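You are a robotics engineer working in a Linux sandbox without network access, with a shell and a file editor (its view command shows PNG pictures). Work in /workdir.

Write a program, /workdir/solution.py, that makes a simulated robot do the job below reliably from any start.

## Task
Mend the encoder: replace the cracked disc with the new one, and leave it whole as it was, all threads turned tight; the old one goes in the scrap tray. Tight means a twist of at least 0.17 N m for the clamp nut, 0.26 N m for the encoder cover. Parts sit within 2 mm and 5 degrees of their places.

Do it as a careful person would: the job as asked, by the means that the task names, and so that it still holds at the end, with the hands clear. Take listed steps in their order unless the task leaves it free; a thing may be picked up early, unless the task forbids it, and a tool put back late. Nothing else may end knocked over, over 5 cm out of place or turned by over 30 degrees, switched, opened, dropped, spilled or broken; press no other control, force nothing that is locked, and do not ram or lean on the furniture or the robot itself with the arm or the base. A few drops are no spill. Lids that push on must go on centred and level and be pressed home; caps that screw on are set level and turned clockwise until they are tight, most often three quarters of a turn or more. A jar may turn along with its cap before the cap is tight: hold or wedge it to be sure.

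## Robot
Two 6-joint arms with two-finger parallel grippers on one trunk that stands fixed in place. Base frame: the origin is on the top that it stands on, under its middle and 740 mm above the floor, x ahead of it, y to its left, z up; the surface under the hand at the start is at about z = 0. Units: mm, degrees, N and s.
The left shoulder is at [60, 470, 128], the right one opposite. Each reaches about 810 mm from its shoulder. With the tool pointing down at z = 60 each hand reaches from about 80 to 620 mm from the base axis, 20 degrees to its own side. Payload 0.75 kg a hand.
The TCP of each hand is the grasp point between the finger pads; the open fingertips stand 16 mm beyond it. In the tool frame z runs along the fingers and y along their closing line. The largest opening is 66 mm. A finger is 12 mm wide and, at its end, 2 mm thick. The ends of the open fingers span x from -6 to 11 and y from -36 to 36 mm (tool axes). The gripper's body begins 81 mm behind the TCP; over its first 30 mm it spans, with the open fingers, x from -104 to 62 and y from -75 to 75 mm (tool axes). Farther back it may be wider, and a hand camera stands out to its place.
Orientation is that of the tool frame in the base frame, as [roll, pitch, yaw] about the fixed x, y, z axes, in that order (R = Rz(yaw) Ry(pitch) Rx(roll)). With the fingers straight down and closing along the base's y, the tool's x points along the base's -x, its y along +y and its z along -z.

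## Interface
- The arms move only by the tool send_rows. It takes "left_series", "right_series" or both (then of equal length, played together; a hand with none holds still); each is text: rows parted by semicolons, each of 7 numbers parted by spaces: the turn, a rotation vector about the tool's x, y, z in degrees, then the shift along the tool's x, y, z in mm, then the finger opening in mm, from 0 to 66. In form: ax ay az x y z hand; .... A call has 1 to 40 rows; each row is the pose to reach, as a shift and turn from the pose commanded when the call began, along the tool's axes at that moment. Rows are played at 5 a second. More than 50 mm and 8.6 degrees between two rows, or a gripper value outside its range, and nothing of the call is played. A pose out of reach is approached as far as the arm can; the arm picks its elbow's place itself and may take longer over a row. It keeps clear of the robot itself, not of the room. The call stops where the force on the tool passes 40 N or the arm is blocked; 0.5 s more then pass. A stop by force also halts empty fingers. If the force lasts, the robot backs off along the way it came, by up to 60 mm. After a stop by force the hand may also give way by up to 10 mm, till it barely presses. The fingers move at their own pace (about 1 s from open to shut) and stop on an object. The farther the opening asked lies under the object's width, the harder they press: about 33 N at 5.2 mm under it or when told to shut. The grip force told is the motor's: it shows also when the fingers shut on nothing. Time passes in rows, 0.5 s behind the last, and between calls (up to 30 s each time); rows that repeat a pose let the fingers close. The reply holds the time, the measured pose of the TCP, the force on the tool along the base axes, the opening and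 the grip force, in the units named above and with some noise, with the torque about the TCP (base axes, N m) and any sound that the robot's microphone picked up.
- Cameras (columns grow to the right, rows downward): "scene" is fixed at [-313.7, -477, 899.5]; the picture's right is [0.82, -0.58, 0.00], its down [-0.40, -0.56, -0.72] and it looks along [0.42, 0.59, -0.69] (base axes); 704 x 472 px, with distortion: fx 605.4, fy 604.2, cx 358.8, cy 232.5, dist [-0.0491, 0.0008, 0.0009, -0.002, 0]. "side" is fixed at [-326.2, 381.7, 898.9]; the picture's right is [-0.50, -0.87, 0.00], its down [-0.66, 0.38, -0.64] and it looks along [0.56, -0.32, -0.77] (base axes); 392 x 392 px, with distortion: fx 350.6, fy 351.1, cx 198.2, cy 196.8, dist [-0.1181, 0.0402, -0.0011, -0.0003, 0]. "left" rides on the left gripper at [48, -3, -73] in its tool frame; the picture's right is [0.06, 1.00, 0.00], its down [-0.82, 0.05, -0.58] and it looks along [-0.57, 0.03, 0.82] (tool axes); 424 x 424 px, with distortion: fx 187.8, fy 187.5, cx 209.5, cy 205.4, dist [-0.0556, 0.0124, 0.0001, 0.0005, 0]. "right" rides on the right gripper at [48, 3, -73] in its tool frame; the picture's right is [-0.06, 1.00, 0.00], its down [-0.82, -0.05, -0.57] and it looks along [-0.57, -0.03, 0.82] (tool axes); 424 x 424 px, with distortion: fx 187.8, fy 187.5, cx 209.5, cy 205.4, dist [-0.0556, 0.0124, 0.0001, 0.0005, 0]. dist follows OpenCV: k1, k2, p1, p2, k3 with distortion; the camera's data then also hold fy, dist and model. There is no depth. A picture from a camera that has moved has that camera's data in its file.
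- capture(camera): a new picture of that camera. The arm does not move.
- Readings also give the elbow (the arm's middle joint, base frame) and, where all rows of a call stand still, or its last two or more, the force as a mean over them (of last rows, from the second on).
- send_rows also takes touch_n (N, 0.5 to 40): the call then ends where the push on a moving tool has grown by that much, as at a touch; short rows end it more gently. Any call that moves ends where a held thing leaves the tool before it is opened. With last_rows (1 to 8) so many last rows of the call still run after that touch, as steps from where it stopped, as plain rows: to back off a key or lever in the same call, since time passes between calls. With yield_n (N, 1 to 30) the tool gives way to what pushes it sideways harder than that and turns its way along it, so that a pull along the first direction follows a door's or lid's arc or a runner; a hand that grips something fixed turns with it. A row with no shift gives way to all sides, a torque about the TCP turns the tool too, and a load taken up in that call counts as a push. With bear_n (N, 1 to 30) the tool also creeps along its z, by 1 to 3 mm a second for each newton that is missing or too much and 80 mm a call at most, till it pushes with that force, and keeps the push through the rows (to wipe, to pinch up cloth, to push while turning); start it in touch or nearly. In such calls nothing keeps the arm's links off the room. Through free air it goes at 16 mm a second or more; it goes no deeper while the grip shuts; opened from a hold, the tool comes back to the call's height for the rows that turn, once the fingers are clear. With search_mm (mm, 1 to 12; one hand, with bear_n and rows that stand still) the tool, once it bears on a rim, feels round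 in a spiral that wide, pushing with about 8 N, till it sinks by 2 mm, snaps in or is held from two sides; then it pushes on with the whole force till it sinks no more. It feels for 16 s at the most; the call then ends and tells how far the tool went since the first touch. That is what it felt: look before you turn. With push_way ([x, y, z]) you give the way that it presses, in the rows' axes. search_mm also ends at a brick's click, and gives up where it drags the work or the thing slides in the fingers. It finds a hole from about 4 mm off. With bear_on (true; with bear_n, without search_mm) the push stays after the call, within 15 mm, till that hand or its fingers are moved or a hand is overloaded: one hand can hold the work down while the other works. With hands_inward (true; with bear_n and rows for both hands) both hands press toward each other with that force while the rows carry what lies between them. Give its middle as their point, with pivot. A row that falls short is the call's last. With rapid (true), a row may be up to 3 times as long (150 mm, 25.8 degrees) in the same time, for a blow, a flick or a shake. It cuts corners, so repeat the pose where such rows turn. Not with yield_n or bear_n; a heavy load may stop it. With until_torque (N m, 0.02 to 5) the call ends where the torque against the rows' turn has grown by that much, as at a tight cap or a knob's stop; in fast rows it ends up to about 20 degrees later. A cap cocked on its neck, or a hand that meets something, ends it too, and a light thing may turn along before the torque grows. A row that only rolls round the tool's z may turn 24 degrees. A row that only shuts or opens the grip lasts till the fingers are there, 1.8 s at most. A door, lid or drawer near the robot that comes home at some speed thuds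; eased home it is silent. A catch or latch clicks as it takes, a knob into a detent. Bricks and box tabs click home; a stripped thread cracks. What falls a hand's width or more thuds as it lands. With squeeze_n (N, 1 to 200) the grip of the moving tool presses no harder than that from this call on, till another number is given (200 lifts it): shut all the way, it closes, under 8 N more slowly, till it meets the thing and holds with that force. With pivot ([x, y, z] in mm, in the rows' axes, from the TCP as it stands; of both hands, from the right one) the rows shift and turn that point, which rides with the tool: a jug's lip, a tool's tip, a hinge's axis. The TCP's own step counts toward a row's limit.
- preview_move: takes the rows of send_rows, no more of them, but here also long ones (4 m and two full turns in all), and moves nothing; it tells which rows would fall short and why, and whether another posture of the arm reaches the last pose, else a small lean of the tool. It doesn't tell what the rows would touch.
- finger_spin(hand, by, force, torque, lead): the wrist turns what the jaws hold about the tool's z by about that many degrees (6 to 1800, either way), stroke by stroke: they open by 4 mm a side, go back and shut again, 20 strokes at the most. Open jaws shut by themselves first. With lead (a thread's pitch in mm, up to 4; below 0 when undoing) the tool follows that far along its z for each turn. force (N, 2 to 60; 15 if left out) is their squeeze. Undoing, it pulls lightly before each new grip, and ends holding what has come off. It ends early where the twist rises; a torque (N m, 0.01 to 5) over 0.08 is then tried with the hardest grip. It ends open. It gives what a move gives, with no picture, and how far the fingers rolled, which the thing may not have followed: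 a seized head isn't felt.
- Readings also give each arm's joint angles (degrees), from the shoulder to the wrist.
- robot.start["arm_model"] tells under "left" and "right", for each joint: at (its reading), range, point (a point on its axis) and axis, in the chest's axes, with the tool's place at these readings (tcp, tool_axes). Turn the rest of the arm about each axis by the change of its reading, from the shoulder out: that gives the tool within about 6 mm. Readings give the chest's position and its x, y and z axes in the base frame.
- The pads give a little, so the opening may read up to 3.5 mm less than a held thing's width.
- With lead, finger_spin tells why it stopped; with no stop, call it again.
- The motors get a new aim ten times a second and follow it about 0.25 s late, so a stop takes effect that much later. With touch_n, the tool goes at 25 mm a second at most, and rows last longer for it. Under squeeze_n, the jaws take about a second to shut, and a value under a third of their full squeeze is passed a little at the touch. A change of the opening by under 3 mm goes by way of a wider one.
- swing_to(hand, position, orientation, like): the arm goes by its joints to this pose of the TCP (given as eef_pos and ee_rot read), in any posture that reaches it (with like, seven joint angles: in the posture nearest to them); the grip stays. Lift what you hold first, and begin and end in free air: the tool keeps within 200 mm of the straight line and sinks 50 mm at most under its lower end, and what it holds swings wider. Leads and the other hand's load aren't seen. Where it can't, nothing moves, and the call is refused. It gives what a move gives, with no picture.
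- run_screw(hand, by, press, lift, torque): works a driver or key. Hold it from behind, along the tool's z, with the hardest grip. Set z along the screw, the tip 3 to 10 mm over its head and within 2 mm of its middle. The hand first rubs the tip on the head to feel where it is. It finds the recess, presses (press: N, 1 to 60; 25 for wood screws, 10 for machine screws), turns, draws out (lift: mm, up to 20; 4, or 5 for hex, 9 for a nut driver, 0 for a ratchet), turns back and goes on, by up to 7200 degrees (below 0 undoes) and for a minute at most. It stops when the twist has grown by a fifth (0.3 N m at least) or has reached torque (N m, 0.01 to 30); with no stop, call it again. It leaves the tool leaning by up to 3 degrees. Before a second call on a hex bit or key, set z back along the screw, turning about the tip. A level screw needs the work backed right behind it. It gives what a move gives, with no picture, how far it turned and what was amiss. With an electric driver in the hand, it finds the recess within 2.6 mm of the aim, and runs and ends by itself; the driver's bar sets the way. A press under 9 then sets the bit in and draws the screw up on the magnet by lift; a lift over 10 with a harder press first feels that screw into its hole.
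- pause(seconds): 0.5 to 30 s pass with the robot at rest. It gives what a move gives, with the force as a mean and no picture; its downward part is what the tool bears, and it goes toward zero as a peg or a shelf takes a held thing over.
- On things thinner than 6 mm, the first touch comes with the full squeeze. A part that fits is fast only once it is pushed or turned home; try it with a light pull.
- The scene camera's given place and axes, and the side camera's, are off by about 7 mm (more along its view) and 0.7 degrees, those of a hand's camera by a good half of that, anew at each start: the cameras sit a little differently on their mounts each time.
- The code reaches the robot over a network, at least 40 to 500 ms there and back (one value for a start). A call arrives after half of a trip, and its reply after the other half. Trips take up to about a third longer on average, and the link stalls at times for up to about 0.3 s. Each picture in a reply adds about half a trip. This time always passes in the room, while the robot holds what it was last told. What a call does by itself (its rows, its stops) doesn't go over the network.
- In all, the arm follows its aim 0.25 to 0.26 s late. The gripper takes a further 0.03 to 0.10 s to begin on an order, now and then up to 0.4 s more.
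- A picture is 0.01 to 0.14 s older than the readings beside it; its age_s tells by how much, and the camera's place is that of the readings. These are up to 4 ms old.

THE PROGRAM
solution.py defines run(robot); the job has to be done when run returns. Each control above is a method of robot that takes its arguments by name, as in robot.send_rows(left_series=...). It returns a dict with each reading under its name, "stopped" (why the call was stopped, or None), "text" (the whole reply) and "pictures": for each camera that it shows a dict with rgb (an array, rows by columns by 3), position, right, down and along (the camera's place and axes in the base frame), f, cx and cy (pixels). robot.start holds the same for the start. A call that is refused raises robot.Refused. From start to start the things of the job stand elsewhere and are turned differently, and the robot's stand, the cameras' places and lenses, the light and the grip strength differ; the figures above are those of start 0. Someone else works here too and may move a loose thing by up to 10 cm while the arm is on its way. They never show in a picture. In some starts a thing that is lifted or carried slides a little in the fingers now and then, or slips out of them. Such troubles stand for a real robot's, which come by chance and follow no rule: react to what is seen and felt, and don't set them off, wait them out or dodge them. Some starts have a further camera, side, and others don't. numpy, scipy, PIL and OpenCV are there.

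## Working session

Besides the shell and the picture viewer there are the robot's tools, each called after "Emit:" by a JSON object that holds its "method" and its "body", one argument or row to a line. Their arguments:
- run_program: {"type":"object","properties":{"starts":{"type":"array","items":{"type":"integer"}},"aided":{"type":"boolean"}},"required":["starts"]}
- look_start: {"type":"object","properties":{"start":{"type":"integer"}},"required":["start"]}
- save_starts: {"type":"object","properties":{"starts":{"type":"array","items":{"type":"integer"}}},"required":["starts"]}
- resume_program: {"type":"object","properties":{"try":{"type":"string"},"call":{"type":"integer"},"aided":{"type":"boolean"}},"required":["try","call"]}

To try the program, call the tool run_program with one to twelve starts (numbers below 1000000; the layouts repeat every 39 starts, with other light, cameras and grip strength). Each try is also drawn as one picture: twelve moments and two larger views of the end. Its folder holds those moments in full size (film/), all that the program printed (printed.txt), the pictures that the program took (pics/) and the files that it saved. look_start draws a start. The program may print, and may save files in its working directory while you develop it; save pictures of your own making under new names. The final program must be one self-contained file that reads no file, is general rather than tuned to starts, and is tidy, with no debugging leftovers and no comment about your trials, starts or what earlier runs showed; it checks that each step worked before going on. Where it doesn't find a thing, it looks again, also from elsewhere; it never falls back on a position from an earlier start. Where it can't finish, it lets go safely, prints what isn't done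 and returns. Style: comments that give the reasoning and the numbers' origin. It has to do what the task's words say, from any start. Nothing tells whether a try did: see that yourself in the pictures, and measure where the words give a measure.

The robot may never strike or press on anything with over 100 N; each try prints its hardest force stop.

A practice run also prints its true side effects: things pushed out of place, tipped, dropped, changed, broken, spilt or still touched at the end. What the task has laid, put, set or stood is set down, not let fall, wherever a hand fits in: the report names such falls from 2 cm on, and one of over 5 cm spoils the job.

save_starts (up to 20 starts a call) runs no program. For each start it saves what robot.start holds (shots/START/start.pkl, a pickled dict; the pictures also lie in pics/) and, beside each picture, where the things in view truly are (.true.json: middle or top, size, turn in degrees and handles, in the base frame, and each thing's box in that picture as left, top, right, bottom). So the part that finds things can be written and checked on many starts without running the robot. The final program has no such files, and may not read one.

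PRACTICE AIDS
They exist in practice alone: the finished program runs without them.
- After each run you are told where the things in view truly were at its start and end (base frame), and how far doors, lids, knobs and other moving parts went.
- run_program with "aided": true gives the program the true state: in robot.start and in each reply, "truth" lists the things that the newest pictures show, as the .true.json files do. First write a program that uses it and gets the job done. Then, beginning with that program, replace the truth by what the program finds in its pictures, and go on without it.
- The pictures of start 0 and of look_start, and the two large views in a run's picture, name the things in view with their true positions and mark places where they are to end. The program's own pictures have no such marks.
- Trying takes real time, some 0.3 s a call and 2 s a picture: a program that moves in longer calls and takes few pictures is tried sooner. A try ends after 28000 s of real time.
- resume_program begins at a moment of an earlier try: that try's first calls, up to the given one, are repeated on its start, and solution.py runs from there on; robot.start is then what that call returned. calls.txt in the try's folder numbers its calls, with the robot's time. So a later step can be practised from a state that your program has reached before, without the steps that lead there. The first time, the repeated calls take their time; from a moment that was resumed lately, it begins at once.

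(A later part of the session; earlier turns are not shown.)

Emit:
{"method": "run_program", "body": {
  "starts": [500,501,502,503,504,505,506,507,508,509,510,511]
}}

```text
start 500: the program ran to its end; ended at 655 s after 379 calls; force stops 0; side effects: none; picture: runs/058_start500/film.png
truly, at the start (base frame, mm): new disc middle [117.0, 305.0, 8.0], turned 166.0 degrees; encoder cover middle [125.0, 140.0, 82.0], turned -90.0 degrees; encoder scrap top [165.0, -90.0, 4.0], turned -90.0 degrees; leaflet middle [393.0, 152.0, 133.0], turned -93.0 degrees; leaflet middle [424.0, -680.0, 133.0], turned -90.0 degrees; disc carrier middle [180.0, 341.0, 11.0], turned -118.0 degrees; card tray left back ear middle [184.0, -558.0, 2.0], turned to 0.0 degrees (shut 90.0, open 0.0); card tray left outer wall middle [95.0, -552.0, 2.0], turned to 0.0 degrees (shut 90.0, open 0.0); card tray back wall middle [186.0, -680.0, 2.0], turned to 0.0 degrees (shut 90.0, open 0.0); red impeller middle [270.0, -770.0, 23.0], turned -90.0 degrees; card tray middle [95.0, -680.0, 2.0], turned -90.0 degrees; card tray left front ear middle [6.0, -558.0, 2.0], turned to 0.0 degrees (shut 90.0, open 0.0)
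truly, at the end (base frame, mm): new disc middle [125.0, 140.0, 76.0], turned 157.0 degrees; encoder cover middle [125.0, 140.0, 82.0], turned 30.0 degrees; cracked disc middle [166.0, -86.0, 12.0], turned -90.0 degrees; encoder scrap top [165.0, -91.0, 4.0], turned -90.0 degrees; disc carrier middle [180.0, 341.0, 11.0], turned -118.0 degrees; leaflet middle [424.0, -680.0, 133.0], turned -90.0 degrees; leaflet middle [393.0, 152.0, 133.0], turned -93.0 degrees; card tray left back ear middle [184.0, -558.0, 2.0], turned to 0.0 degrees (shut 90.0, open 0.0); card tray left outer wall middle [95.0, -552.0, 2.0], turned to 0.0 degrees (shut 90.0, open 0.0); card tray back wall middle [186.0, -680.0, 2.0], turned to 0.0 degrees (shut 90.0, open 0.0); red impeller middle [270.0, -770.0, 23.0], turned -90.0 degrees; card tray middle [95.0, -680.0, 2.0], turned -90.0 degrees; card tray left front ear middle [6.0, -558.0, 2.0], turned to 0.0 degrees (shut 90.0, open 0.0)
truly, parts that move: card tray left back ear turns from 90 (shut) to 0 (open) degrees: 0 at the start, 0 to 0 on the way, 0 at the end; card tray left outer wall turns from 90 (shut) to 0 (open) degrees: 0 at the start, 0 to 0 on the way, 0 at the end; card tray back wall turns from 90 (shut) to 0 (open) degrees: 0 at the start, 0 to 0 on the way, 0 at the end; card tray left front ear turns from 90 (shut) to 0 (open) degrees: 0 at the start, 0 to 0 on the way, 0 at the end
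The clamp nut is turned to 0.26 N m.
The cover is turned to 0.51 N m.
Done.

start 501: the program ran to its end; ended at 704 s after 414 calls; force stops 0; side effects: none; picture: runs/058_start501/film.png
truly, at the start (base frame, mm): new disc middle [157.0, 57.0, 13.0], turned 55.0 degrees; encoder cover middle [175.0, 140.0, 82.0], turned -90.0 degrees; encoder scrap top [215.0, -90.0, 4.0], turned -90.0 degrees; scrap tray middle [215.0, -90.0, 12.0], turned -90.0 degrees; leaflet middle [456.0, 186.0, 133.0], turned -93.0 degrees; disc carrier middle [145.0, 340.0, 11.0], turned -90.0 degrees; blue impeller middle [50.0, -320.0, 23.0], turned -79.0 degrees
truly, at the end (base frame, mm): new disc middle [175.0, 140.0, 76.0], turned 69.0 degrees; encoder cover middle [175.0, 140.0, 82.0], turned 26.0 degrees; cracked disc middle [208.0, -81.0, 12.0], turned -93.0 degrees; encoder scrap top [215.0, -91.0, 4.0], turned -90.0 degrees; disc carrier middle [145.0, 340.0, 11.0], turned -90.0 degrees; card tray left inner wall middle [145.0, -488.0, 2.0], turned to 0.0 degrees (shut 90.0, open 0.0); card tray left wall top middle [145.0, -520.0, 2.0], turned to 0.0 degrees (shut 90.0, open 0.0); blue impeller middle [50.0, -320.0, 23.0], turned -79.0 degrees; card tray left back ear middle [234.0, -558.0, 2.0], turned to 0.0 degrees (shut 90.0, open 0.0); card tray left outer wall middle [145.0, -552.0, 2.0], turned to 0.0 degrees (shut 90.0, open 0.0); leaflet middle [456.0, 186.0, 133.0], turned -93.0 degrees; card tray left front ear middle [56.0, -558.0, 2.0], turned to 0.0 degrees (shut 90.0, open 0.0); scrap tray middle [215.0, -91.0, 12.0], turned -90.0 degrees; card tray back wall middle [236.0, -680.0, 2.0], turned to 0.0 degrees (shut 90.0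, open 0.0); card tray middle [145.0, -680.0, 2.0], turned -90.0 degrees; leaflet middle [474.0, -680.0, 133.0], turned -90.0 degrees
truly, parts that move: card tray left inner wall turns from 90 (shut) to 0 (open) degrees: 0 at the start, 0 to 0 on the way, 0 at the end; card tray left wall top turns from 90 (shut) to 0 (open) degrees: 0 at the start, 0 to 0 on the way, 0 at the end; card tray left back ear turns from 90 (shut) to 0 (open) degrees: 0 at the start, 0 to 0 on the way, 0 at the end; card tray left outer wall turns from 90 (shut) to 0 (open) degrees: 0 at the start, 0 to 0 on the way, 0 at the end; card tray left front ear turns from 90 (shut) to 0 (open) degrees: 0 at the start, 0 to 0 on the way, 0 at the end; card tray back wall turns from 90 (shut) to 0 (open) degrees: 0 at the start, 0 to 0 on the way, 0 at the end
The clamp nut is turned to 0.30 N m.
The cover is turned to 0.41 N m.
Done.

start 502: the program ran to its end; ended at 1351 s after 714 calls; force stops 0; side effects: none; picture: runs/058_start502/film.png
truly, at the start (base frame, mm): new disc middle [181.0, 391.0, 8.0], turned -8.0 degrees; encoder cover middle [125.0, 140.0, 82.0], turned -90.0 degrees; encoder scrap top [165.0, -90.0, 4.0], turned -90.0 degrees; leaflet middle [390.0, 184.0, 133.0], turned -81.0 degrees; leaflet middle [424.0, -680.0, 133.0], turned -90.0 degrees; card tray left back ear middle [184.0, -558.0, 2.0], turned to 0.0 degrees (shut 90.0, open 0.0); disc carrier middle [95.0, 340.0, 11.0], turned -90.0 degrees; card tray left outer wall middle [95.0, -552.0, 2.0], turned to 0.0 degrees (shut 90.0, open 0.0); card tray back wall middle [186.0, -680.0, 2.0], turned to 0.0 degrees (shut 90.0, open 0.0); red impeller middle [270.0, -770.0,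 23.0], turned -90.0 degrees; card tray middle [95.0, -680.0, 2.0], turned -90.0 degrees; card tray left front ear middle [6.0, -558.0, 2.0], turned to 0.0 degrees (shut 90.0, open 0.0)
truly, at the end (base frame, mm): new disc middle [125.0, 140.0, 76.0], turned -56.0 degrees; encoder cover middle [125.0, 140.0, 82.0], turned 26.0 degrees; cracked disc middle [164.0, -76.0, 12.0], turned -20.0 degrees; encoder scrap top [165.0, -90.0, 4.0], turned -90.0 degrees; disc carrier middle [95.0, 340.0, 11.0], turned -90.0 degrees; leaflet middle [399.0, 185.0, 133.0], turned -81.0 degrees; leaflet middle [424.0, -680.0, 133.0], turned -90.0 degrees; card tray left back ear middle [184.0, -558.0, 2.0], turned to 0.0 degrees (shut 90.0, open 0.0); card tray left outer wall middle [95.0, -552.0, 2.0], turned to 0.0 degrees (shut 90.0, open 0.0); card tray back wall middle [186.0, -680.0, 2.0], turned to 0.0 degrees (shut 90.0, open 0.0); red impeller middle [270.0, -770.0, 23.0], turned -90.0 degrees; card tray middle [95.0, -680.0, 2.0], turned -90.0 degrees; card tray left front ear middle [6.0, -558.0, 2.0], turned to 0.0 degrees (shut 90.0, open 0.0)
truly, parts that move: card tray left back ear turns from 90 (shut) to 0 (open) degrees: 0 at the start, 0 to 0 on the way, 0 at the end; card tray left outer wall turns from 90 (shut) to 0 (open) degrees: 0 at the start, 0 to 0 on the way, 0 at the end; card tray back wall turns from 90 (shut) to 0 (open) degrees: 0 at the start, 0 to 0 on the way, 0 at the end; card tray left front ear turns from 90 (shut) to 0 (open) degrees: 0 at the start, 0 to 0 on the way, 0 at the end
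Mishap: the clamp nut slipped out of the fingers.
Mishap: the clamp nut is no longer where it was.
Mishap: the clamp nut had to be drawn into the open.
Mishap: the clamp nut is no longer where it was.
Mishap: the clamp nut is no longer where it was.
Mishap: the old disc slipped out of the fingers.
Mishap: the fingers met something on their way to the old disc.
Mishap: the old disc isn't in the tray.
Mishap: the fingers met something on their way to the old disc.
The clamp nut is turned to 0.28 N m.
Mishap: the cover has slid in the fingers.
The cover is turned to 0.47 N m.
Done.

start 503: the program ran to its end; ended at 606 s after 378 calls; force stops 0; side effects: none; picture: runs/058_start503/film.png
truly, at the start (base frame, mm): new disc middle [260.0, 88.0, 13.0], turned 140.0 degrees; encoder cover middle [175.0, 140.0, 82.0], turned -90.0 degrees; encoder scrap top [215.0, -90.0, 4.0], turned -90.0 degrees; leaflet middle [443.0, 226.0, 133.0], turned -88.0 degrees; scrap tray middle [215.0, -90.0, 12.0], turned -90.0 degrees; disc carrier middle [145.0, 340.0, 11.0], turned -90.0 degrees; blue impeller middle [50.0, -320.0, 23.0], turned -79.0 degrees
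truly, at the end (base frame, mm): new disc middle [175.0, 140.0, 76.0], turned 70.0 degrees; encoder cover middle [175.0, 140.0, 82.0], turned 20.0 degrees; cracked disc middle [208.0, -79.0, 12.0], turned -87.0 degrees; encoder scrap top [215.0, -90.0, 4.0], turned -90.0 degrees; disc carrier middle [145.0, 340.0, 11.0], turned -90.0 degrees; card tray left inner wall middle [145.0, -488.0, 2.0], turned to 0.0 degrees (shut 90.0, open 0.0); card tray left wall top middle [145.0, -520.0, 2.0], turned to 0.0 degrees (shut 90.0, open 0.0); blue impeller middle [50.0, -320.0, 23.0], turned -79.0 degrees; leaflet middle [443.0, 226.0, 133.0], turned -88.0 degrees; card tray left back ear middle [234.0, -558.0, 2.0], turned to 0.0 degrees (shut 90.0, open 0.0); card tray left outer wall middle [145.0, -552.0, 2.0], turned to 0.0 degrees (shut 90.0, open 0.0); scrap tray middle [215.0, -90.0, 12.0], turned -90.0 degrees; card tray back wall middle [236.0, -680.0, 2.0], turned to 0.0 degrees (shut 90.0, open 0.0); card tray middle [145.0, -680.0, 2.0], turned -90.0 degrees; leaflet middle [474.0, -680.0, 133.0], turned -90.0 degrees
truly, parts that move: card tray left inner wall turns from 90 (shut) to 0 (open) degrees: 0 at the start, 0 to 0 on the way, 0 at the end; card tray left back ear turns from 90 (shut) to 0 (open) degrees: 0 at the start, 0 to 0 on the way, 0 at the end; card tray left outer wall turns from 90 (shut) to 0 (open) degrees: 0 at the start, 0 to 0 on the way, 0 at the end; card tray back wall turns from 90 (shut) to 0 (open) degrees: 0 at the start, 0 to 0 on the way, 0 at the end; card tray left wall top turns from 90 (shut) to 0 (open) degrees: 0 at the start, 0 to 0 on the way, 0 at the end
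The clamp nut is turned to 0.27 N m.
The cover is turned to 0.53 N m.
Done.

start 504: the program ran to its end; ended at 594 s after 350 calls; force stops 0; side effects: none; picture: runs/058_start504/film.png
truly, at the start (base frame, mm): new disc middle [70.0, 215.0, 8.0], turned 147.0 degrees; encoder cover middle [175.0, 140.0, 82.0], turned -90.0 degrees; encoder scrap top [215.0, -90.0, 4.0], turned -90.0 degrees; leaflet middle [383.0, 89.0, 133.0], turned -90.0 degrees; card tray left back ear middle [234.0, -558.0, 2.0], turned to 0.0 degrees (shut 90.0, open 0.0); disc carrier middle [145.0, 340.0, 11.0], turned -90.0 degrees; card tray left inner wall middle [145.0, -488.0, 2.0], turned to 0.0 degrees (shut 90.0, open 0.0); leaflet middle [474.0, -680.0, 133.0], turned -90.0 degrees; card tray left wall top middle [145.0, -520.0, 2.0], turned to 0.0 degrees (shut 90.0, open 0.0); card tray left outer wall middle [145.0, -552.0, 2.0], turned to 0.0 degrees (shut 90.0, open 0.0); card tray back wall middle [236.0, -680.0, 2.0], turned to 0.0 degrees (shut 90.0, open 0.0); card tray middle [145.0, -680.0, 2.0], turned -90.0 degrees; blue impeller middle [50.0, -320.0, 23.0], turned -79.0 degrees; red impeller middle [320.0, -770.0, 23.0], turned -90.0 degrees
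truly, at the end (base frame, mm): new disc middle [70.0, 215.0, 8.0], turned 147.0 degrees; clamp nut middle [236.0, 246.0, 10.0], turned 12.0 degrees; encoder cover middle [272.0, 395.0, 28.0], turned -64.0 degrees; cracked disc middle [220.0, -116.0, 12.0], turned -93.0 degrees; encoder scrap top [215.0, -90.0, 4.0], turned -90.0 degrees; disc carrier middle [145.0, 340.0, 11.0], turned -90.0 degrees; card tray left back ear middle [234.0, -558.0, 2.0], turned to 0.0 degrees (shut 90.0, open 0.0); card tray left inner wall middle [145.0, -488.0, 2.0], turned to 0.0 degrees (shut 90.0, open 0.0); leaflet middle [474.0, -680.0, 133.0], turned -90.0 degrees; card tray left wall top middle [145.0, -520.0, 2.0], turned to 0.0 degrees (shut 90.0, open 0.0); card tray left outer wall middle [145.0, -552.0, 2.0], turned to 0.0 degrees (shut 90.0, open 0.0); leaflet middle [383.0, 89.0, 133.0], turned -90.0 degrees; card tray back wall middle [236.0, -680.0, 2.0], turned to 0.0 degrees (shut 90.0, open 0.0); card tray middle [145.0, -680.0, 2.0], turned -90.0 degrees; blue impeller middle [50.0, -320.0, 23.0], turned -79.0 degrees; red impeller middle [320.0, -770.0, 23.0], turned -90.0 degrees
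truly, parts that move: card tray left back ear turns from 90 (shut) to 0 (open) degrees: 0 at the start, 0 to 0 on the way, 0 at the end; card tray left inner wall turns from 90 (shut) to 0 (open) degrees: 0 at the start, 0 to 0 on the way, 0 at the end; card tray left wall top turns from 90 (shut) to 0 (open) degrees: 0 at the start, 0 to 0 on the way, 0 at the end; card tray left outer wall turns from 90 (shut) to 0 (open) degrees: 0 at the start, 0 to 0 on the way, 0 at the end; card tray back wall turns from 90 (shut) to 0 (open) degrees: 0 at the start, 0 to 0 on the way, 0 at the end
Mishap: the old disc isn't in the tray.
Mishap: the old disc isn't in the tray.
Mishap: the old disc isn't in the tray.
Mishap: the fingers met something on their way to the old disc.
Mishap: the fingers met something on their way to the old disc.
Mishap: the fingers met something on their way to the old disc.
Mishap: the old disc isn't in the tray.
Mishap: the old disc is no longer where it was.
Not done: scrap the old disc, fit the new disc, screw on the clamp nut, screw on the cover.

start 505: the program ran to its end; ended at 725 s after 398 calls; force stops 0; side effects: none; picture: runs/058_start505/film.png
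truly, at the start (base frame, mm): new disc middle [231.0, 348.0, 8.0], turned 4.0 degrees; encoder cover middle [175.0, 140.0, 82.0], turned -90.0 degrees; encoder scrap top [215.0, -90.0, 4.0], turned -90.0 degrees; card tray left back ear middle [234.0, -558.0, 2.0], turned to 0.0 degrees (shut 90.0, open 0.0); card tray left inner wall middle [145.0, -488.0, 2.0], turned to 0.0 degrees (shut 90.0, open 0.0); card tray left wall top middle [145.0, -520.0, 2.0], turned to 0.0 degrees (shut 90.0, open 0.0); leaflet middle [474.0, -680.0, 133.0], turned -90.0 degrees; card tray left outer wall middle [145.0, -552.0, 2.0], turned to 0.0 degrees (shut 90.0, open 0.0); disc carrier middle [145.0, 340.0, 11.0], turned -90.0 degrees; card tray back wall middle [236.0, -680.0, 2.0], turned to 0.0 degrees (shut 90.0, open 0.0); card tray middle [145.0, -680.0, 2.0], turned -90.0 degrees; blue impeller middle [50.0, -320.0, 23.0], turned -79.0 degrees; leaflet middle [449.0, 65.0, 133.0], turned -99.0 degrees; red impeller middle [320.0, -770.0, 23.0], turned -90.0 degrees
truly, at the end (base frame, mm): new disc middle [175.0, 140.0, 76.0], turned -32.0 degrees; encoder cover middle [175.0, 140.0, 82.0], turned 25.0 degrees; cracked disc middle [214.0, -76.0, 12.0], turned -90.0 degrees; encoder scrap top [215.0, -90.0, 4.0], turned -90.0 degrees; disc carrier middle [145.0, 340.0, 11.0], turned -90.0 degrees; card tray left back ear middle [234.0, -558.0, 2.0], turned to 0.0 degrees (shut 90.0, open 0.0); card tray left inner wall middle [145.0, -488.0, 2.0], turned to 0.0 degrees (shut 90.0, open 0.0); card tray left wall top middle [145.0, -520.0, 2.0], turned to 0.0 degrees (shut 90.0, open 0.0); leaflet middle [474.0, -680.0, 133.0], turned -90.0 degrees; card tray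 left outer wall middle [145.0, -552.0, 2.0], turned to 0.0 degrees (shut 90.0, open 0.0); card tray back wall middle [236.0, -680.0, 2.0], turned to 0.0 degrees (shut 90.0, open 0.0); card tray middle [145.0, -680.0, 2.0], turned -90.0 degrees; blue impeller middle [50.0, -320.0, 23.0], turned -79.0 degrees; red impeller middle [320.0, -770.0, 23.0], turned -90.0 degrees; leaflet middle [449.0, 65.0, 133.0], turned -99.0 degrees
truly, parts that move: card tray left back ear turns from 90 (shut) to 0 (open) degrees: 0 at the start, 0 to 0 on the way, 0 at the end; card tray left inner wall turns from 90 (shut) to 0 (open) degrees: 0 at the start, 0 to 0 on the way, 0 at the end; card tray left wall top turns from 90 (shut) to 0 (open) degrees: 0 at the start, 0 to 0 on the way, 0 at the end; card tray left outer wall turns from 90 (shut) to 0 (open) degrees: 0 at the start, 0 to 0 on the way, 0 at the end; card tray back wall turns from 90 (shut) to 0 (open) degrees: 0 at the start, 0 to 0 on the way, 0 at the end
The clamp nut is turned to 0.26 N m.
The cover is turned to 0.48 N m.
Done.

start 506: the program ran to its end; ended at 716 s after 415 calls; force stops 0; side effects: none; picture: runs/058_start506/film.png
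truly, at the start (base frame, mm): new disc middle [206.0, 369.0, 13.0], turned 88.0 degrees; encoder cover middle [175.0, 140.0, 82.0], turned -90.0 degrees; encoder scrap top [215.0, -90.0, 4.0], turned -90.0 degrees; card tray left back ear middle [234.0, -558.0, 2.0], turned to 0.0 degrees (shut 90.0, open 0.0); leaflet middle [411.0, 263.0, 133.0], turned -101.0 degrees; card tray left inner wall middle [145.0, -488.0, 2.0], turned to 0.0 degrees (shut 90.0, open 0.0); leaflet middle [474.0, -680.0, 133.0], turned -90.0 degrees; card tray left wall top middle [145.0, -520.0, 2.0], turned to 0.0 degrees (shut 90.0, open 0.0); card tray left outer wall middle [145.0, -552.0, 2.0], turned to 0.0 degrees (shut 90.0, open 0.0); disc carrier middle [199.0, 308.0, 11.0], turned -84.0 degrees; card tray back wall middle [236.0, -680.0, 2.0], turned to 0.0 degrees (shut 90.0, open 0.0); card tray left front ear middle [56.0, -558.0, 2.0], turned to 0.0 degrees (shut 90.0, open 0.0); card tray middle [145.0, -680.0, 2.0], turned -90.0 degrees; blue impeller middle [50.0, -320.0, 23.0], turned -79.0 degrees; red impeller middle [320.0, -770.0, 23.0], turned -90.0 degrees
truly, at the end (base frame, mm): new disc middle [175.0, 140.0, 76.0], turned -49.0 degrees; encoder cover middle [175.0, 140.0, 82.0], turned 23.0 degrees; cracked disc middle [213.0, -79.0, 12.0], turned -91.0 degrees; encoder scrap top [215.0, -90.0, 4.0], turned -90.0 degrees; disc carrier middle [199.0, 308.0, 11.0], turned -84.0 degrees; leaflet middle [411.0, 263.0, 133.0], turned -101.0 degrees; card tray left back ear middle [234.0, -558.0, 2.0], turned to 0.0 degrees (shut 90.0, open 0.0); card tray left inner wall middle [145.0, -488.0, 2.0], turned to 0.0 degrees (shut 90.0, open 0.0); leaflet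 middle [474.0, -680.0, 133.0], turned -90.0 degrees; card tray left wall top middle [145.0, -520.0, 2.0], turned to 0.0 degrees (shut 90.0, open 0.0); card tray left outer wall middle [145.0, -552.0, 2.0], turned to 0.0 degrees (shut 90.0, open 0.0); card tray back wall middle [236.0, -680.0, 2.0], turned to 0.0 degrees (shut 90.0, open 0.0); card tray left front ear middle [56.0, -558.0, 2.0], turned to 0.0 degrees (shut 90.0, open 0.0); card tray middle [145.0, -680.0, 2.0], turned -90.0 degrees; blue impeller middle [50.0, -320.0, 23.0], turned -79.0 degrees; red impeller middle [320.0, -770.0, 23.0], turned -90.0 degrees
truly, parts that move: card tray left back ear turns from 90 (shut) to 0 (open) degrees: 0 at the start, 0 to 0 on the way, 0 at the end; card tray left inner wall turns from 90 (shut) to 0 (open) degrees: 0 at the start, 0 to 0 on the way, 0 at the end; card tray left wall top turns from 90 (shut) to 0 (open) degrees: 0 at the start, 0 to 0 on the way, 0 at the end; card tray left outer wall turns from 90 (shut) to 0 (open) degrees: 0 at the start, 0 to 0 on the way, 0 at the end; card tray back wall turns from 90 (shut) to 0 (open) degrees: 0 at the start, 0 to 0 on the way, 0 at the end; card tray left front ear turns from 90 (shut) to 0 (open) degrees: 0 at the start, 0 to 0 on the way, 0 at the end
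The clamp nut is turned to 0.30 N m.
The cover is turned to 0.45 N m.
Done.

start 507: the program ran to its end; ended at 826 s after 526 calls; force stops 0; side effects: none; picture: runs/058_start507/film.png
truly, at the start (base frame, mm): new disc middle [169.0, 338.0, 8.0], turned -102.0 degrees; encoder cover middle [175.0, 140.0, 82.0], turned -90.0 degrees; encoder scrap top [215.0, -90.0, 4.0], turned -90.0 degrees; leaflet middle [388.0, 174.0, 133.0], turned -88.0 degrees; disc carrier middle [102.0, 316.0, 11.0], turned -82.0 degrees; card tray left back ear middle [234.0, -558.0, 2.0], turned to 0.0 degrees (shut 90.0, open 0.0); card tray left inner wall middle [145.0, -488.0, 2.0], turned to 0.0 degrees (shut 90.0, open 0.0); card tray left wall top middle [145.0, -520.0, 2.0], turned to 0.0 degrees (shut 90.0, open 0.0); leaflet middle [474.0, -680.0, 133.0], turned -90.0 degrees; card tray left outer wall middle [145.0, -552.0, 2.0], turned to 0.0 degrees (shut 90.0, open 0.0); card tray back wall middle [236.0, -680.0, 2.0], turned to 0.0 degrees (shut 90.0, open 0.0); card tray left front ear middle [56.0, -558.0, 2.0], turned to 0.0 degrees (shut 90.0, open 0.0); card tray middle [145.0, -680.0, 2.0], turned -90.0 degrees; blue impeller middle [50.0, -320.0, 23.0], turned -79.0 degrees; red impeller middle [320.0, -770.0, 23.0], turned -90.0 degrees
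truly, at the end (base frame, mm): new disc middle [175.0, 140.0, 76.0], turned -124.0 degrees; encoder cover middle [175.0, 140.0, 82.0], turned 116.0 degrees; cracked disc middle [217.0, -75.0, 12.0], turned -94.0 degrees; encoder scrap top [215.0, -90.0, 4.0], turned -90.0 degrees; disc carrier middle [102.0, 316.0, 11.0], turned -82.0 degrees; leaflet middle [388.0, 174.0, 133.0], turned -88.0 degrees; card tray left back ear middle [234.0, -558.0, 2.0], turned to 0.0 degrees (shut 90.0, open 0.0); card tray left inner wall middle [145.0, -488.0, 2.0], turned to 0.0 degrees (shut 90.0, open 0.0); card tray left wall top middle [145.0, -520.0, 2.0], turned to 0.0 degrees (shut 90.0, open 0.0); leaflet middle [474.0, -680.0, 133.0], turned -90.0 degrees; card tray left outer wall middle [145.0, -552.0, 2.0], turned to 0.0 degrees (shut 90.0, open 0.0); card tray back wall middle [236.0, -680.0, 2.0], turned to 0.0 degrees (shut 90.0, open 0.0); card tray left front ear middle [56.0, -558.0, 2.0], turned to 0.0 degrees (shut 90.0, open 0.0); card tray middle [145.0, -680.0, 2.0], turned -90.0 degrees; blue impeller middle [50.0, -320.0, 23.0], turned -79.0 degrees; red impeller middle [320.0, -770.0, 23.0], turned -90.0 degrees
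truly, parts that move: card tray left back ear turns from 90 (shut) to 0 (open) degrees: 0 at the start, 0 to 0 on the way, 0 at the end; card tray left inner wall turns from 90 (shut) to 0 (open) degrees: 0 at the start, 0 to 0 on the way, 0 at the end; card tray left wall top turns from 90 (shut) to 0 (open) degrees: 0 at the start, 0 to 0 on the way, 0 at the end; card tray left outer wall turns from 90 (shut) to 0 (open) degrees: 0 at the start, 0 to 0 on the way, 0 at the end; card tray back wall turns from 90 (shut) to 0 (open) degrees: 0 at the start, 0 to 0 on the way, 0 at the end; card tray left front ear turns from 90 (shut) to 0 (open) degrees: 0 at the start, 0 to 0 on the way, 0 at the end
Mishap: the clamp nut doesn't line up with the encoder.
The clamp nut is turned to 0.31 N m.
Mishap: the cover has slid in the fingers.
Mishap: the cover slipped out of the fingers.
Mishap: the cover slipped out of the fingers.
The cover is turned to 0.42 N m.
Done.

start 508: the program ran to its end; ended at 723 s after 423 calls; force stops 0; side effects: none; picture: runs/058_start508/film.png
truly, at the start (base frame, mm): new disc middle [222.0, 56.0, 13.0], turned -78.0 degrees; encoder cover middle [175.0, 140.0, 82.0], turned -90.0 degrees; encoder scrap top [215.0, -90.0, 4.0], turned -90.0 degrees; leaflet middle [439.0, 228.0, 133.0], turned -98.0 degrees; scrap tray middle [215.0, -90.0, 12.0], turned -90.0 degrees; disc carrier middle [145.0, 340.0, 11.0], turned -90.0 degrees
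truly, at the end (base frame, mm): new disc middle [175.0, 140.0, 76.0], turned -62.0 degrees; encoder cover middle [175.0, 140.0, 82.0], turned -77.0 degrees; cracked disc middle [212.0, -76.0, 12.0], turned -92.0 degrees; encoder scrap top [215.0, -90.0, 4.0], turned -90.0 degrees; disc carrier middle [145.0, 340.0, 11.0], turned -90.0 degrees; card tray left inner wall middle [145.0, -488.0, 2.0], turned to 0.0 degrees (shut 90.0, open 0.0); card tray left wall top middle [145.0, -520.0, 2.0], turned to 0.0 degrees (shut 90.0, open 0.0); leaflet middle [439.0, 228.0, 133.0], turned -98.0 degrees; blue impeller middle [50.0, -320.0, 23.0], turned -79.0 degrees; card tray left back ear middle [234.0, -558.0, 2.0], turned to 0.0 degrees (shut 90.0, open 0.0); card tray left outer wall middle [145.0, -552.0, 2.0], turned to 0.0 degrees (shut 90.0, open 0.0); card tray left front ear middle [56.0, -558.0, 2.0], turned to 0.0 degrees (shut 90.0, open 0.0); scrap tray middle [215.0, -90.0, 12.0], turned -90.0 degrees; card tray back wall middle [236.0, -680.0, 2.0], turned to 0.0 degrees (shut 90.0, open 0.0); card tray middle [145.0, -680.0, 2.0], turned -90.0 degrees; leaflet middle [474.0, -680.0, 133.0], turned -90.0 degrees
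truly, parts that move: card tray left inner wall turns from 90 (shut) to 0 (open) degrees: 0 at the start, 0 to 0 on the way, 0 at the end; card tray left back ear turns from 90 (shut) to 0 (open) degrees: 0 at the start, 0 to 0 on the way, 0 at the end; card tray left outer wall turns from 90 (shut) to 0 (open) degrees: 0 at the start, 0 to 0 on the way, 0 at the end; card tray left front ear turns from 90 (shut) to 0 (open) degrees: 0 at the start, 0 to 0 on the way, 0 at the end; card tray back wall turns from 90 (shut) to 0 (open) degrees: 0 at the start, 0 to 0 on the way, 0 at the end; card tray left wall top turns from 90 (shut) to 0 (open) degrees: 0 at the start, 0 to 0 on the way, 0 at the end
The clamp nut is turned to 0.26 N m.
Mishap: the cover had to be drawn into the open.
The cover is turned to 0.44 N m.
Done.

start 509: the program ran to its end; ended at 983 s after 480 calls; force stops 0; side effects: none; picture: runs/058_start509/film.png
truly, at the start (base frame, mm): new disc middle [273.0, 198.0, 8.0], turned -74.0 degrees; encoder cover middle [175.0, 140.0, 82.0], turned -90.0 degrees; encoder scrap top [215.0, -90.0, 4.0], turned -90.0 degrees; card tray left back ear middle [234.0, -558.0, 2.0], turned to 0.0 degrees (shut 90.0, open 0.0); disc carrier middle [145.0, 340.0, 11.0], turned -90.0 degrees; card tray left inner wall middle [145.0, -488.0, 2.0], turned to 0.0 degrees (shut 90.0, open 0.0); card tray left wall top middle [145.0, -520.0, 2.0], turned to 0.0 degrees (shut 90.0, open 0.0); leaflet middle [474.0, -680.0, 133.0], turned -90.0 degrees; card tray left outer wall middle [145.0, -552.0, 2.0], turned to 0.0 degrees (shut 90.0, open 0.0); card tray back wall middle [236.0, -680.0, 2.0], turned to 0.0 degrees (shut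 90.0, open 0.0); leaflet middle [438.0, 61.0, 133.0], turned -86.0 degrees; card tray left front ear middle [56.0, -558.0, 2.0], turned to 0.0 degrees (shut 90.0, open 0.0); card tray middle [145.0, -680.0, 2.0], turned -90.0 degrees; blue impeller middle [50.0, -320.0, 23.0], turned -79.0 degrees; red impeller middle [320.0, -770.0, 23.0], turned -90.0 degrees
truly, at the end (base frame, mm): new disc middle [175.0, 140.0, 76.0], turned -94.0 degrees; encoder cover middle [175.0, 140.0, 82.0], turned -69.0 degrees; cracked disc middle [215.0, -77.0, 12.0], turned -93.0 degrees; encoder scrap top [215.0, -90.0, 4.0], turned -90.0 degrees; disc carrier middle [145.0, 340.0, 11.0], turned -90.0 degrees; card tray left back ear middle [234.0, -558.0, 2.0], turned to 0.0 degrees (shut 90.0, open 0.0); card tray left inner wall middle [145.0, -488.0, 2.0], turned to 0.0 degrees (shut 90.0, open 0.0); card tray left wall top middle [145.0, -520.0, 2.0], turned to 0.0 degrees (shut 90.0, open 0.0); leaflet middle [474.0, -680.0, 133.0], turned -90.0 degrees; card tray left outer wall middle [145.0, -552.0, 2.0], turned to 0.0 degrees (shut 90.0, open 0.0); card tray back wall middle [236.0, -680.0, 2.0], turned to 0.0 degrees (shut 90.0, open 0.0); card tray left front ear middle [56.0, -558.0, 2.0], turned to 0.0 degrees (shut 90.0, open 0.0); card tray middle [145.0, -680.0, 2.0], turned -90.0 degrees; blue impeller middle [50.0, -320.0, 23.0], turned -79.0 degrees; leaflet middle [438.0, 61.0, 133.0], turned -86.0 degrees; red impeller middle [320.0, -770.0, 23.0], turned -90.0 degrees
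truly, parts that move: card tray left back ear turns from 90 (shut) to 0 (open) degrees: 0 at the start, 0 to 0 on the way, 0 at the end; card tray left inner wall turns from 90 (shut) to 0 (open) degrees: 0 at the start, 0 to 0 on the way, 0 at the end; card tray left wall top turns from 90 (shut) to 0 (open) degrees: 0 at the start, 0 to 0 on the way, 0 at the end; card tray left outer wall turns from 90 (shut) to 0 (open) degrees: 0 at the start, 0 to 0 on the way, 0 at the end; card tray back wall turns from 90 (shut) to 0 (open) degrees: 0 at the start, 0 to 0 on the way, 0 at the end; card tray left front ear turns from 90 (shut) to 0 (open) degrees: 0 at the start, 0 to 0 on the way, 0 at the end
Mishap: the clamp nut slipped out of the fingers.
The clamp nut is turned to 0.29 N m.
Mishap: the cover slipped out of the fingers.
The cover is turned to 0.57 N m.
Done.

start 510: the program ran to its end; ended at 775 s after 402 calls; force stops 0; side effects: none; picture: runs/058_start510/film.png
truly, at the start (base frame, mm): new disc middle [271.0, 126.0, 8.0], turned 97.0 degrees; encoder cover middle [175.0, 140.0, 82.0], turned -90.0 degrees; encoder scrap top [215.0, -90.0, 4.0], turned -90.0 degrees; leaflet middle [445.0, 139.0, 133.0], turned -85.0 degrees; card tray left back ear middle [234.0, -558.0, 2.0], turned to 0.0 degrees (shut 90.0, open 0.0); disc carrier middle [145.0, 340.0, 11.0], turned -90.0 degrees; card tray left inner wall middle [145.0, -488.0, 2.0], turned to 0.0 degrees (shut 90.0, open 0.0); leaflet middle [474.0, -680.0, 133.0], turned -90.0 degrees; card tray left wall top middle [145.0, -520.0, 2.0], turned to 0.0 degrees (shut 90.0, open 0.0); card tray left outer wall middle [145.0, -552.0, 2.0], turned to 0.0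 degrees (shut 90.0, open 0.0); card tray back wall middle [236.0, -680.0, 2.0], turned to 0.0 degrees (shut 90.0, open 0.0); card tray middle [145.0, -680.0, 2.0], turned -90.0 degrees; blue impeller middle [50.0, -320.0, 23.0], turned -79.0 degrees; red impeller middle [320.0, -770.0, 23.0], turned -90.0 degrees
truly, at the end (base frame, mm): new disc middle [175.0, 140.0, 76.0], turned 52.0 degrees; encoder cover middle [175.0, 140.0, 82.0], turned 21.0 degrees; cracked disc middle [214.0, -77.0, 12.0], turned -91.0 degrees; encoder scrap top [215.0, -90.0, 4.0], turned -90.0 degrees; disc carrier middle [145.0, 340.0, 11.0], turned -90.0 degrees; card tray left back ear middle [234.0, -558.0, 2.0], turned to 0.0 degrees (shut 90.0, open 0.0); card tray left inner wall middle [145.0, -488.0, 2.0], turned to 0.0 degrees (shut 90.0, open 0.0); leaflet middle [474.0, -680.0, 133.0], turned -90.0 degrees; card tray left wall top middle [145.0, -520.0, 2.0], turned to 0.0 degrees (shut 90.0, open 0.0); card tray left outer wall middle [145.0, -552.0, 2.0], turned to 0.0 degrees (shut 90.0, open 0.0); leaflet middle [445.0, 139.0, 133.0], turned -85.0 degrees; card tray back wall middle [236.0, -680.0, 2.0], turned to 0.0 degrees (shut 90.0, open 0.0); card tray middle [145.0, -680.0, 2.0], turned -90.0 degrees; blue impeller middle [50.0, -320.0, 23.0], turned -79.0 degrees; red impeller middle [320.0, -770.0, 23.0], turned -90.0 degrees
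truly, parts that move: card tray left back ear turns from 90 (shut) to 0 (open) degrees: 0 at the start, 0 to 0 on the way, 0 at the end; card tray left inner wall turns from 90 (shut) to 0 (open) degrees: 0 at the start, 0 to 0 on the way, 0 at the end; card tray left wall top turns from 90 (shut) to 0 (open) degrees: 0 at the start, 0 to 0 on the way, 0 at the end; card tray left outer wall turns from 90 (shut) to 0 (open) degrees: 0 at the start, 0 to 0 on the way, 0 at the end; card tray back wall turns from 90 (shut) to 0 (open) degrees: 0 at the start, 0 to 0 on the way, 0 at the end
The clamp nut is turned to 0.26 N m.
The cover is turned to 0.55 N m.
Done.

start 511: the program ran to its end; ended at 1081 s after 605 calls; force stops 0; side effects: none; picture: runs/058_start511/film.png
truly, at the start (base frame, mm): new disc middle [189.0, 416.0, 8.0], turned -88.0 degrees; encoder cover middle [175.0, 140.0, 82.0], turned -90.0 degrees; encoder scrap top [215.0, -90.0, 4.0], turned -90.0 degrees; card tray left back ear middle [234.0, -558.0, 2.0], turned to 0.0 degrees (shut 90.0, open 0.0); card tray left inner wall middle [145.0, -488.0, 2.0], turned to 0.0 degrees (shut 90.0, open 0.0); leaflet middle [474.0, -680.0, 133.0], turned -90.0 degrees; card tray left wall top middle [145.0, -520.0, 2.0], turned to 0.0 degrees (shut 90.0, open 0.0); card tray left outer wall middle [145.0, -552.0, 2.0], turned to 0.0 degrees (shut 90.0, open 0.0); disc carrier middle [145.0, 340.0, 11.0], turned -90.0 degrees; card tray back wall middle [236.0, -680.0, 2.0], turned to 0.0 degrees (shut 90.0, open 0.0); leaflet middle [431.0, 12.0, 133.0], turned -102.0 degrees; card tray middle [145.0, -680.0, 2.0], turned -90.0 degrees; blue impeller middle [50.0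, -320.0, 23.0], turned -79.0 degrees; red impeller middle [320.0, -770.0, 23.0], turned -90.0 degrees
truly, at the end (base frame, mm): new disc middle [175.0, 140.0, 76.0], turned -108.0 degrees; encoder cover middle [175.0, 140.0, 82.0], turned -91.0 degrees; cracked disc middle [211.0, -80.0, 12.0], turned -87.0 degrees; encoder scrap top [215.0, -90.0, 4.0], turned -90.0 degrees; disc carrier middle [145.0, 340.0, 11.0], turned -90.0 degrees; card tray left back ear middle [234.0, -558.0, 2.0], turned to 0.0 degrees (shut 90.0, open 0.0); card tray left inner wall middle [145.0, -488.0, 2.0], turned to 0.0 degrees (shut 90.0, open 0.0); leaflet middle [474.0, -680.0, 133.0], turned -90.0 degrees; card tray left wall top middle [145.0, -520.0, 2.0], turned to 0.0 degrees (shut 90.0, open 0.0); card tray left outer wall middle [145.0, -552.0, 2.0], turned to 0.0 degrees (shut 90.0, open 0.0); card tray back wall middle [236.0, -680.0, 2.0], turned to 0.0 degrees (shut 90.0, open 0.0); card tray middle [145.0, -680.0, 2.0], turned -90.0 degrees; blue impeller middle [50.0, -320.0, 23.0], turned -79.0 degrees; red impeller middle [320.0, -770.0, 23.0], turned -90.0 degrees
truly, parts that move: card tray left back ear turns from 90 (shut) to 0 (open) degrees: 0 at the start, 0 to 0 on the way, 0 at the end; card tray left inner wall turns from 90 (shut) to 0 (open) degrees: 0 at the start, 0 to 0 on the way, 0 at the end; card tray left wall top turns from 90 (shut) to 0 (open) degrees: 0 at the start, 0 to 0 on the way, 0 at the end; card tray left outer wall turns from 90 (shut) to 0 (open) degrees: 0 at the start, 0 to 0 on the way, 0 at the end; card tray back wall turns from 90 (shut) to 0 (open) degrees: 0 at the start, 0 to 0 on the way, 0 at the end
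Mishap: the cover slipped out of the fingers.
Mishap: the cover is no longer where it was.
Mishap: the new disc has slid in the fingers.
The clamp nut is turned to 0.27 N m.
Mishap: the cover didn't slide on.
Mishap: the cover has slid in the fingers.
Mishap: the cover has slid in the fingers.
The cover is turned to 0.41 N m.
Done.
```

View /workdir/runs/058_start504/film.png

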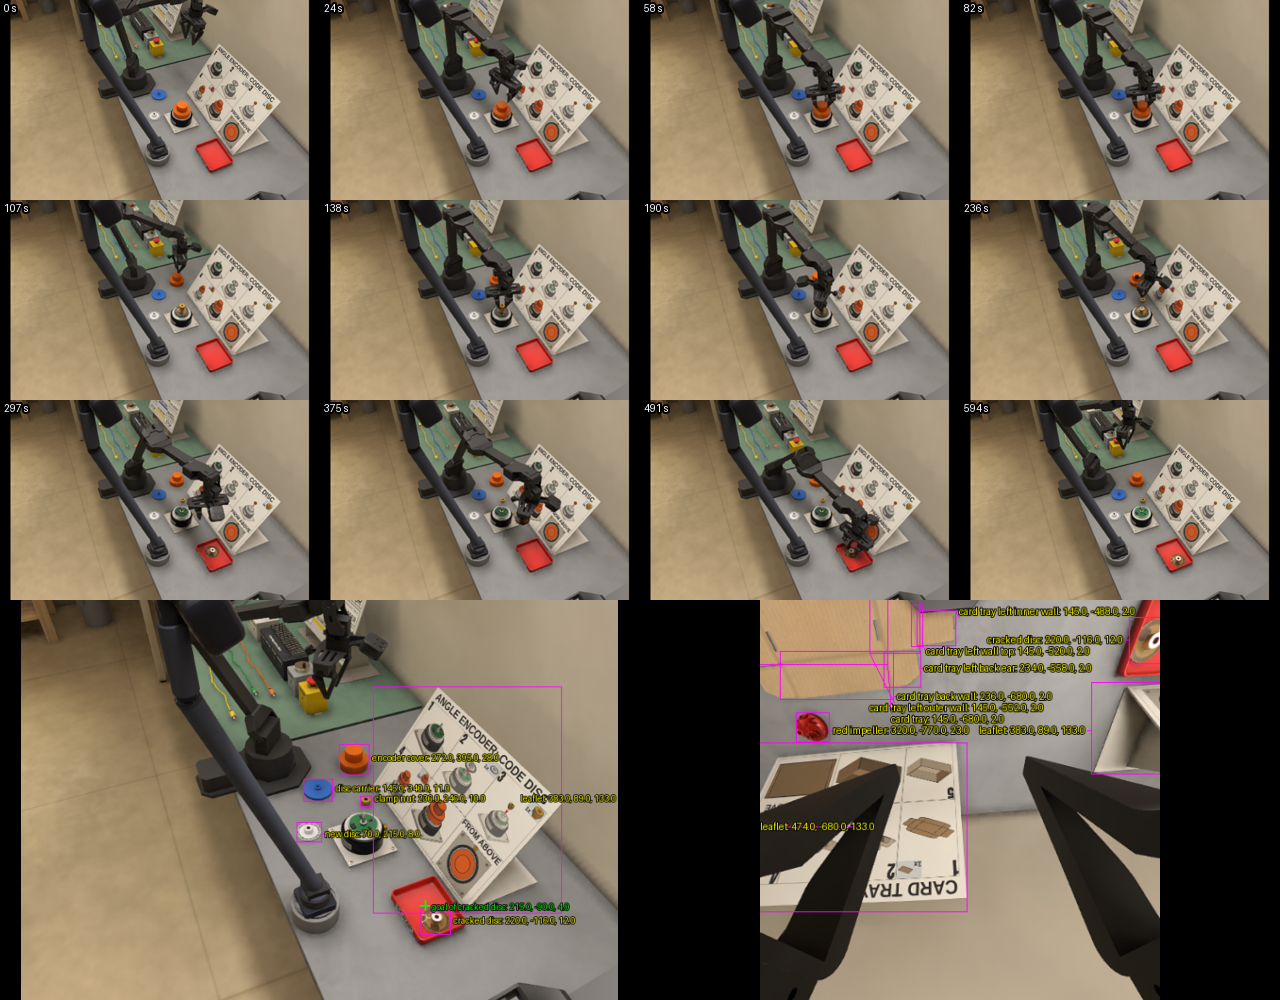

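```bash
cd /workdir; ls runs/058_start504; ls runs/058_start504/pics | head -5; ls runs/058_start504/pics | wc -l; grep -n -i capture runs/058_start504/calls.txt | sed -n 1,200p | cut -c1-60 | tr '\n' ';' | cut -c1-3000; echo; sed -n 1,5p runs/058_start504/calls.txt | cut -c1-300
```

```text
calls.txt
film
film.png
pics
printed.txt
solution.py
000_left.json
000_left.png
000_right.json
000_right.png
000_scene.json
158
4:4 5.8 s capture;6:6 8.1 s capture;7:7 8.7 s capture;9:9 12.6 s capture;11:11 15.8 s capture;13:13 18.7 s capture;16:16 23.7 s capture;18:18 26.3 s capture;20:20 29.0 s capture;23:23 34.7 s capture;25:25 39.4 s capture;30:30 49.7 s capture;37:37 62.5 s capture;44:44 75.3 s capture;51:51 86.7 s capture;57:57 96.5 s capture;62:62 105.9 s capture;68:68 116.8 s capture;70:70 121.5 s capture;75:75 131.9 s capture;81:81 143.4 s capture;86:86 154.1 s capture;93:93 166.8 s capture;99:99 178.3 s capture;105:105 189.8 s capture;114:114 205.3 s capture;120:120 215.7 s capture;125:125 223.4 s capture;131:131 234.6 s capture;136:136 242.4 s capture;138:138 247.2 s capture;143:143 254.3 s capture;146:146 258.6 s capture;151:151 265.4 s capture;157:157 277.4 s capture;162:162 285.6 s capture;164:164 287.3 s capture;169:169 294.2 s capture;173:173 299.8 s capture;176:176 305.7 s capture;181:181 313.8 s capture;184:184 319.9 s capture;187:187 322.8 s capture;191:191 329.8 s capture;196:196 339.8 s capture;199:199 347.0 s capture;201:201 348.6 s capture;206:206 355.5 s capture;210:210 361.1 s capture;213:213 367.2 s capture;218:218 375.6 s capture;221:221 381.9 s capture;224:224 384.7 s capture;228:228 391.7 s capture;237:237 407.0 s capture;242:242 416.6 s capture;244:244 418.3 s capture;249:249 425.2 s capture;253:253 432.2 s capture;262:262 451.3 s capture;266:266 455.9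 s capture;276:276 475.9 s capture;281:281 481.9 s capture;292:292 500.9 s capture;296:296 505.7 s capture;301:301 514.9 s capture;306:306 523.5 s capture;312:312 532.5 s capture;315:315 535.3 s capture;320:320 542.7 s capture;328:328 557.4 s capture;332:332 565.1 s capture;334:334 566.7 s capture;339:339 573.6 s capture;343:343 578.8 s capture;

1 1.1 s pause
2 4.3 s send_rows
3 5.7 s send_rows
4 5.8 s capture
5 8.0 s send_rows
```

```bash
cd /workdir; ls runs/058_start504/pics | grep png | tr '\n' ' ' | cut -c1-1400; cat dev/show.py; cat dev/off.py | head -40
```

```text
000_left.png 000_right.png 000_scene.png 000_side.png 005_left.png 007_left.png 008_left.png 011_left.png 013_left.png 016_left.png 019_left.png 022_left.png 025_left.png 029_left.png 031_left.png 038_left.png 046_left.png 055_left.png 064_left.png 072_left.png 078_left.png 086_left.png 088_left.png 095_left.png 102_left.png 108_left.png 117_left.png 124_left.png 131_left.png 141_left.png 148_left.png 153_left.png 160_left.png 166_left.png 168_left.png 174_left.png 177_left.png 183_left.png 189_left.png 195_left.png 197_left.png 202_left.png 207_left.png 210_left.png 216_left.png 219_left.png 222_left.png 226_left.png 232_left.png 235_left.png 237_left.png 243_left.png 247_left.png 250_left.png 256_left.png 259_left.png 262_left.png 266_left.png 276_left.png 281_left.png 284_left.png 289_left.png 293_left.png 303_left.png 307_left.png 318_left.png 323_left.png 335_left.png 339_left.png 344_left.png 350_left.png 356_left.png 359_left.png 364_left.png 373_left.png 377_left.png 379_left.png 385_left.png 389_left.png 
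"""show.py RUN [-z zoom] [-b box] pics... : overlays of the fits"""
import sys,pickle,numpy as np,cv2,argparse
ap=argparse.ArgumentParser(); ap.add_argument('items',nargs='+'); ap.add_argument('-z',type=float,default=1.2); ap.add_argument('-b',type=int,default=0); ap.add_argument('-c',type=int,default=3); ap.add_argument('-n',action='store_true'); ap.add_argument('-f',default='')
a=ap.parse_args(); ims=[]
for it in a.items:
    if '_' in it: run=it; D=pickle.load(open(f'/workdir/runs/{run}/dbg.pkl','rb')); continue
    n=int(it); rgb=np.asarray(D['pics'][n]['rgb']).astype(np.uint8); im=cv2.resize(rgb,None,fx=a.z,fy=a.z,interpolation=cv2.INTER_CUBIC)
    fits=[f for f in D['fits'] if f['pic']==n and a.f in f['name']]; lab=f'{run} p{n}'
    for k,f in enumerate(fits):
        col=[(0,255,0),(255,0,255),(0,255,255),(255,255,0)][k%4]; lab+=f" {f['name']}{f['match']:.2f}"
        if not a.n:
            for p in f['px']: cv2.circle(im,tuple(np.round(((p+.5)*a.z-.5)*4).astype(int).tolist()),4,col,-1,cv2.LINE_AA,2)
    if a.b:
        c=fits[-1]['px'].mean(0) if fits and len(fits[-1]['px']) else np.array([212,212]); c=np.clip(c,a.b/2,424-a.b/2); x,y=((c-a.b/2)*a.z).astype(int); im=im[y:y+int(a.b*a.z),x:x+int(a.b*a.z)].copy()
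    cv2.putText(im,lab[:70],(3,14),0,0.45,(0,0,0),3); cv2.putText(im,lab[:70],(3,14),0,0.45,(255,255,0),1); ims.append(im)
h=max(i.shape[0] for i in ims); w=max(i.shape[1] for i in ims); c=min(a.c,len(ims))
W=np.zeros((h*((len(ims)+c-1)//c),w*c,3),np.uint8)
for k,i in enumerate(ims): W[k//c*h:k//c*h+i.shape[0],k%c*w:k%c*w+i.shape[1]]=i
cv2.imwrite('/tmp/m.png',W[...,::-1])
"""offline helpers"""
import pickle,sys,glob,numpy as np
src=''.join(open(f).read() for f in sorted(glob.glob('/workdir/src/[1-7]_*.py')))
exec(src)
np.set_printoptions(precision=2, suppress=True, linewidth=200)
def load(run):
    return pickle.load(open(f'/workdir/runs/{run}/dbg.pkl','rb'))
def view_of(D,n):
    v=View(D['pics'][n]); r=D['views'][n]; v.pose=r['pose'].copy(); v.mask_fingers(r['tool'],r['width']); v.tool=r['tool']; return v
PARTS=dict(COVER=COVER,NUT=NUT,DISC=NEW_DISC,OLD=OLD_DISC)
```

```bash
cd /workdir; python - <<'E'
import cv2,numpy as np
d='runs/058_start504/pics/'
ns=[189,195,197,202,207,210,216,219,222]
ims=[cv2.putText(cv2.imread(f'{d}{n:03d}_left.png'),str(n),(5,20),0,.7,(0,255,255),2) for n in ns]
cv2.imwrite('/tmp/m.png',np.vstack([np.hstack(ims[i:i+3]) for i in (0,3,6)]))
E
```

```text
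(no output)
```

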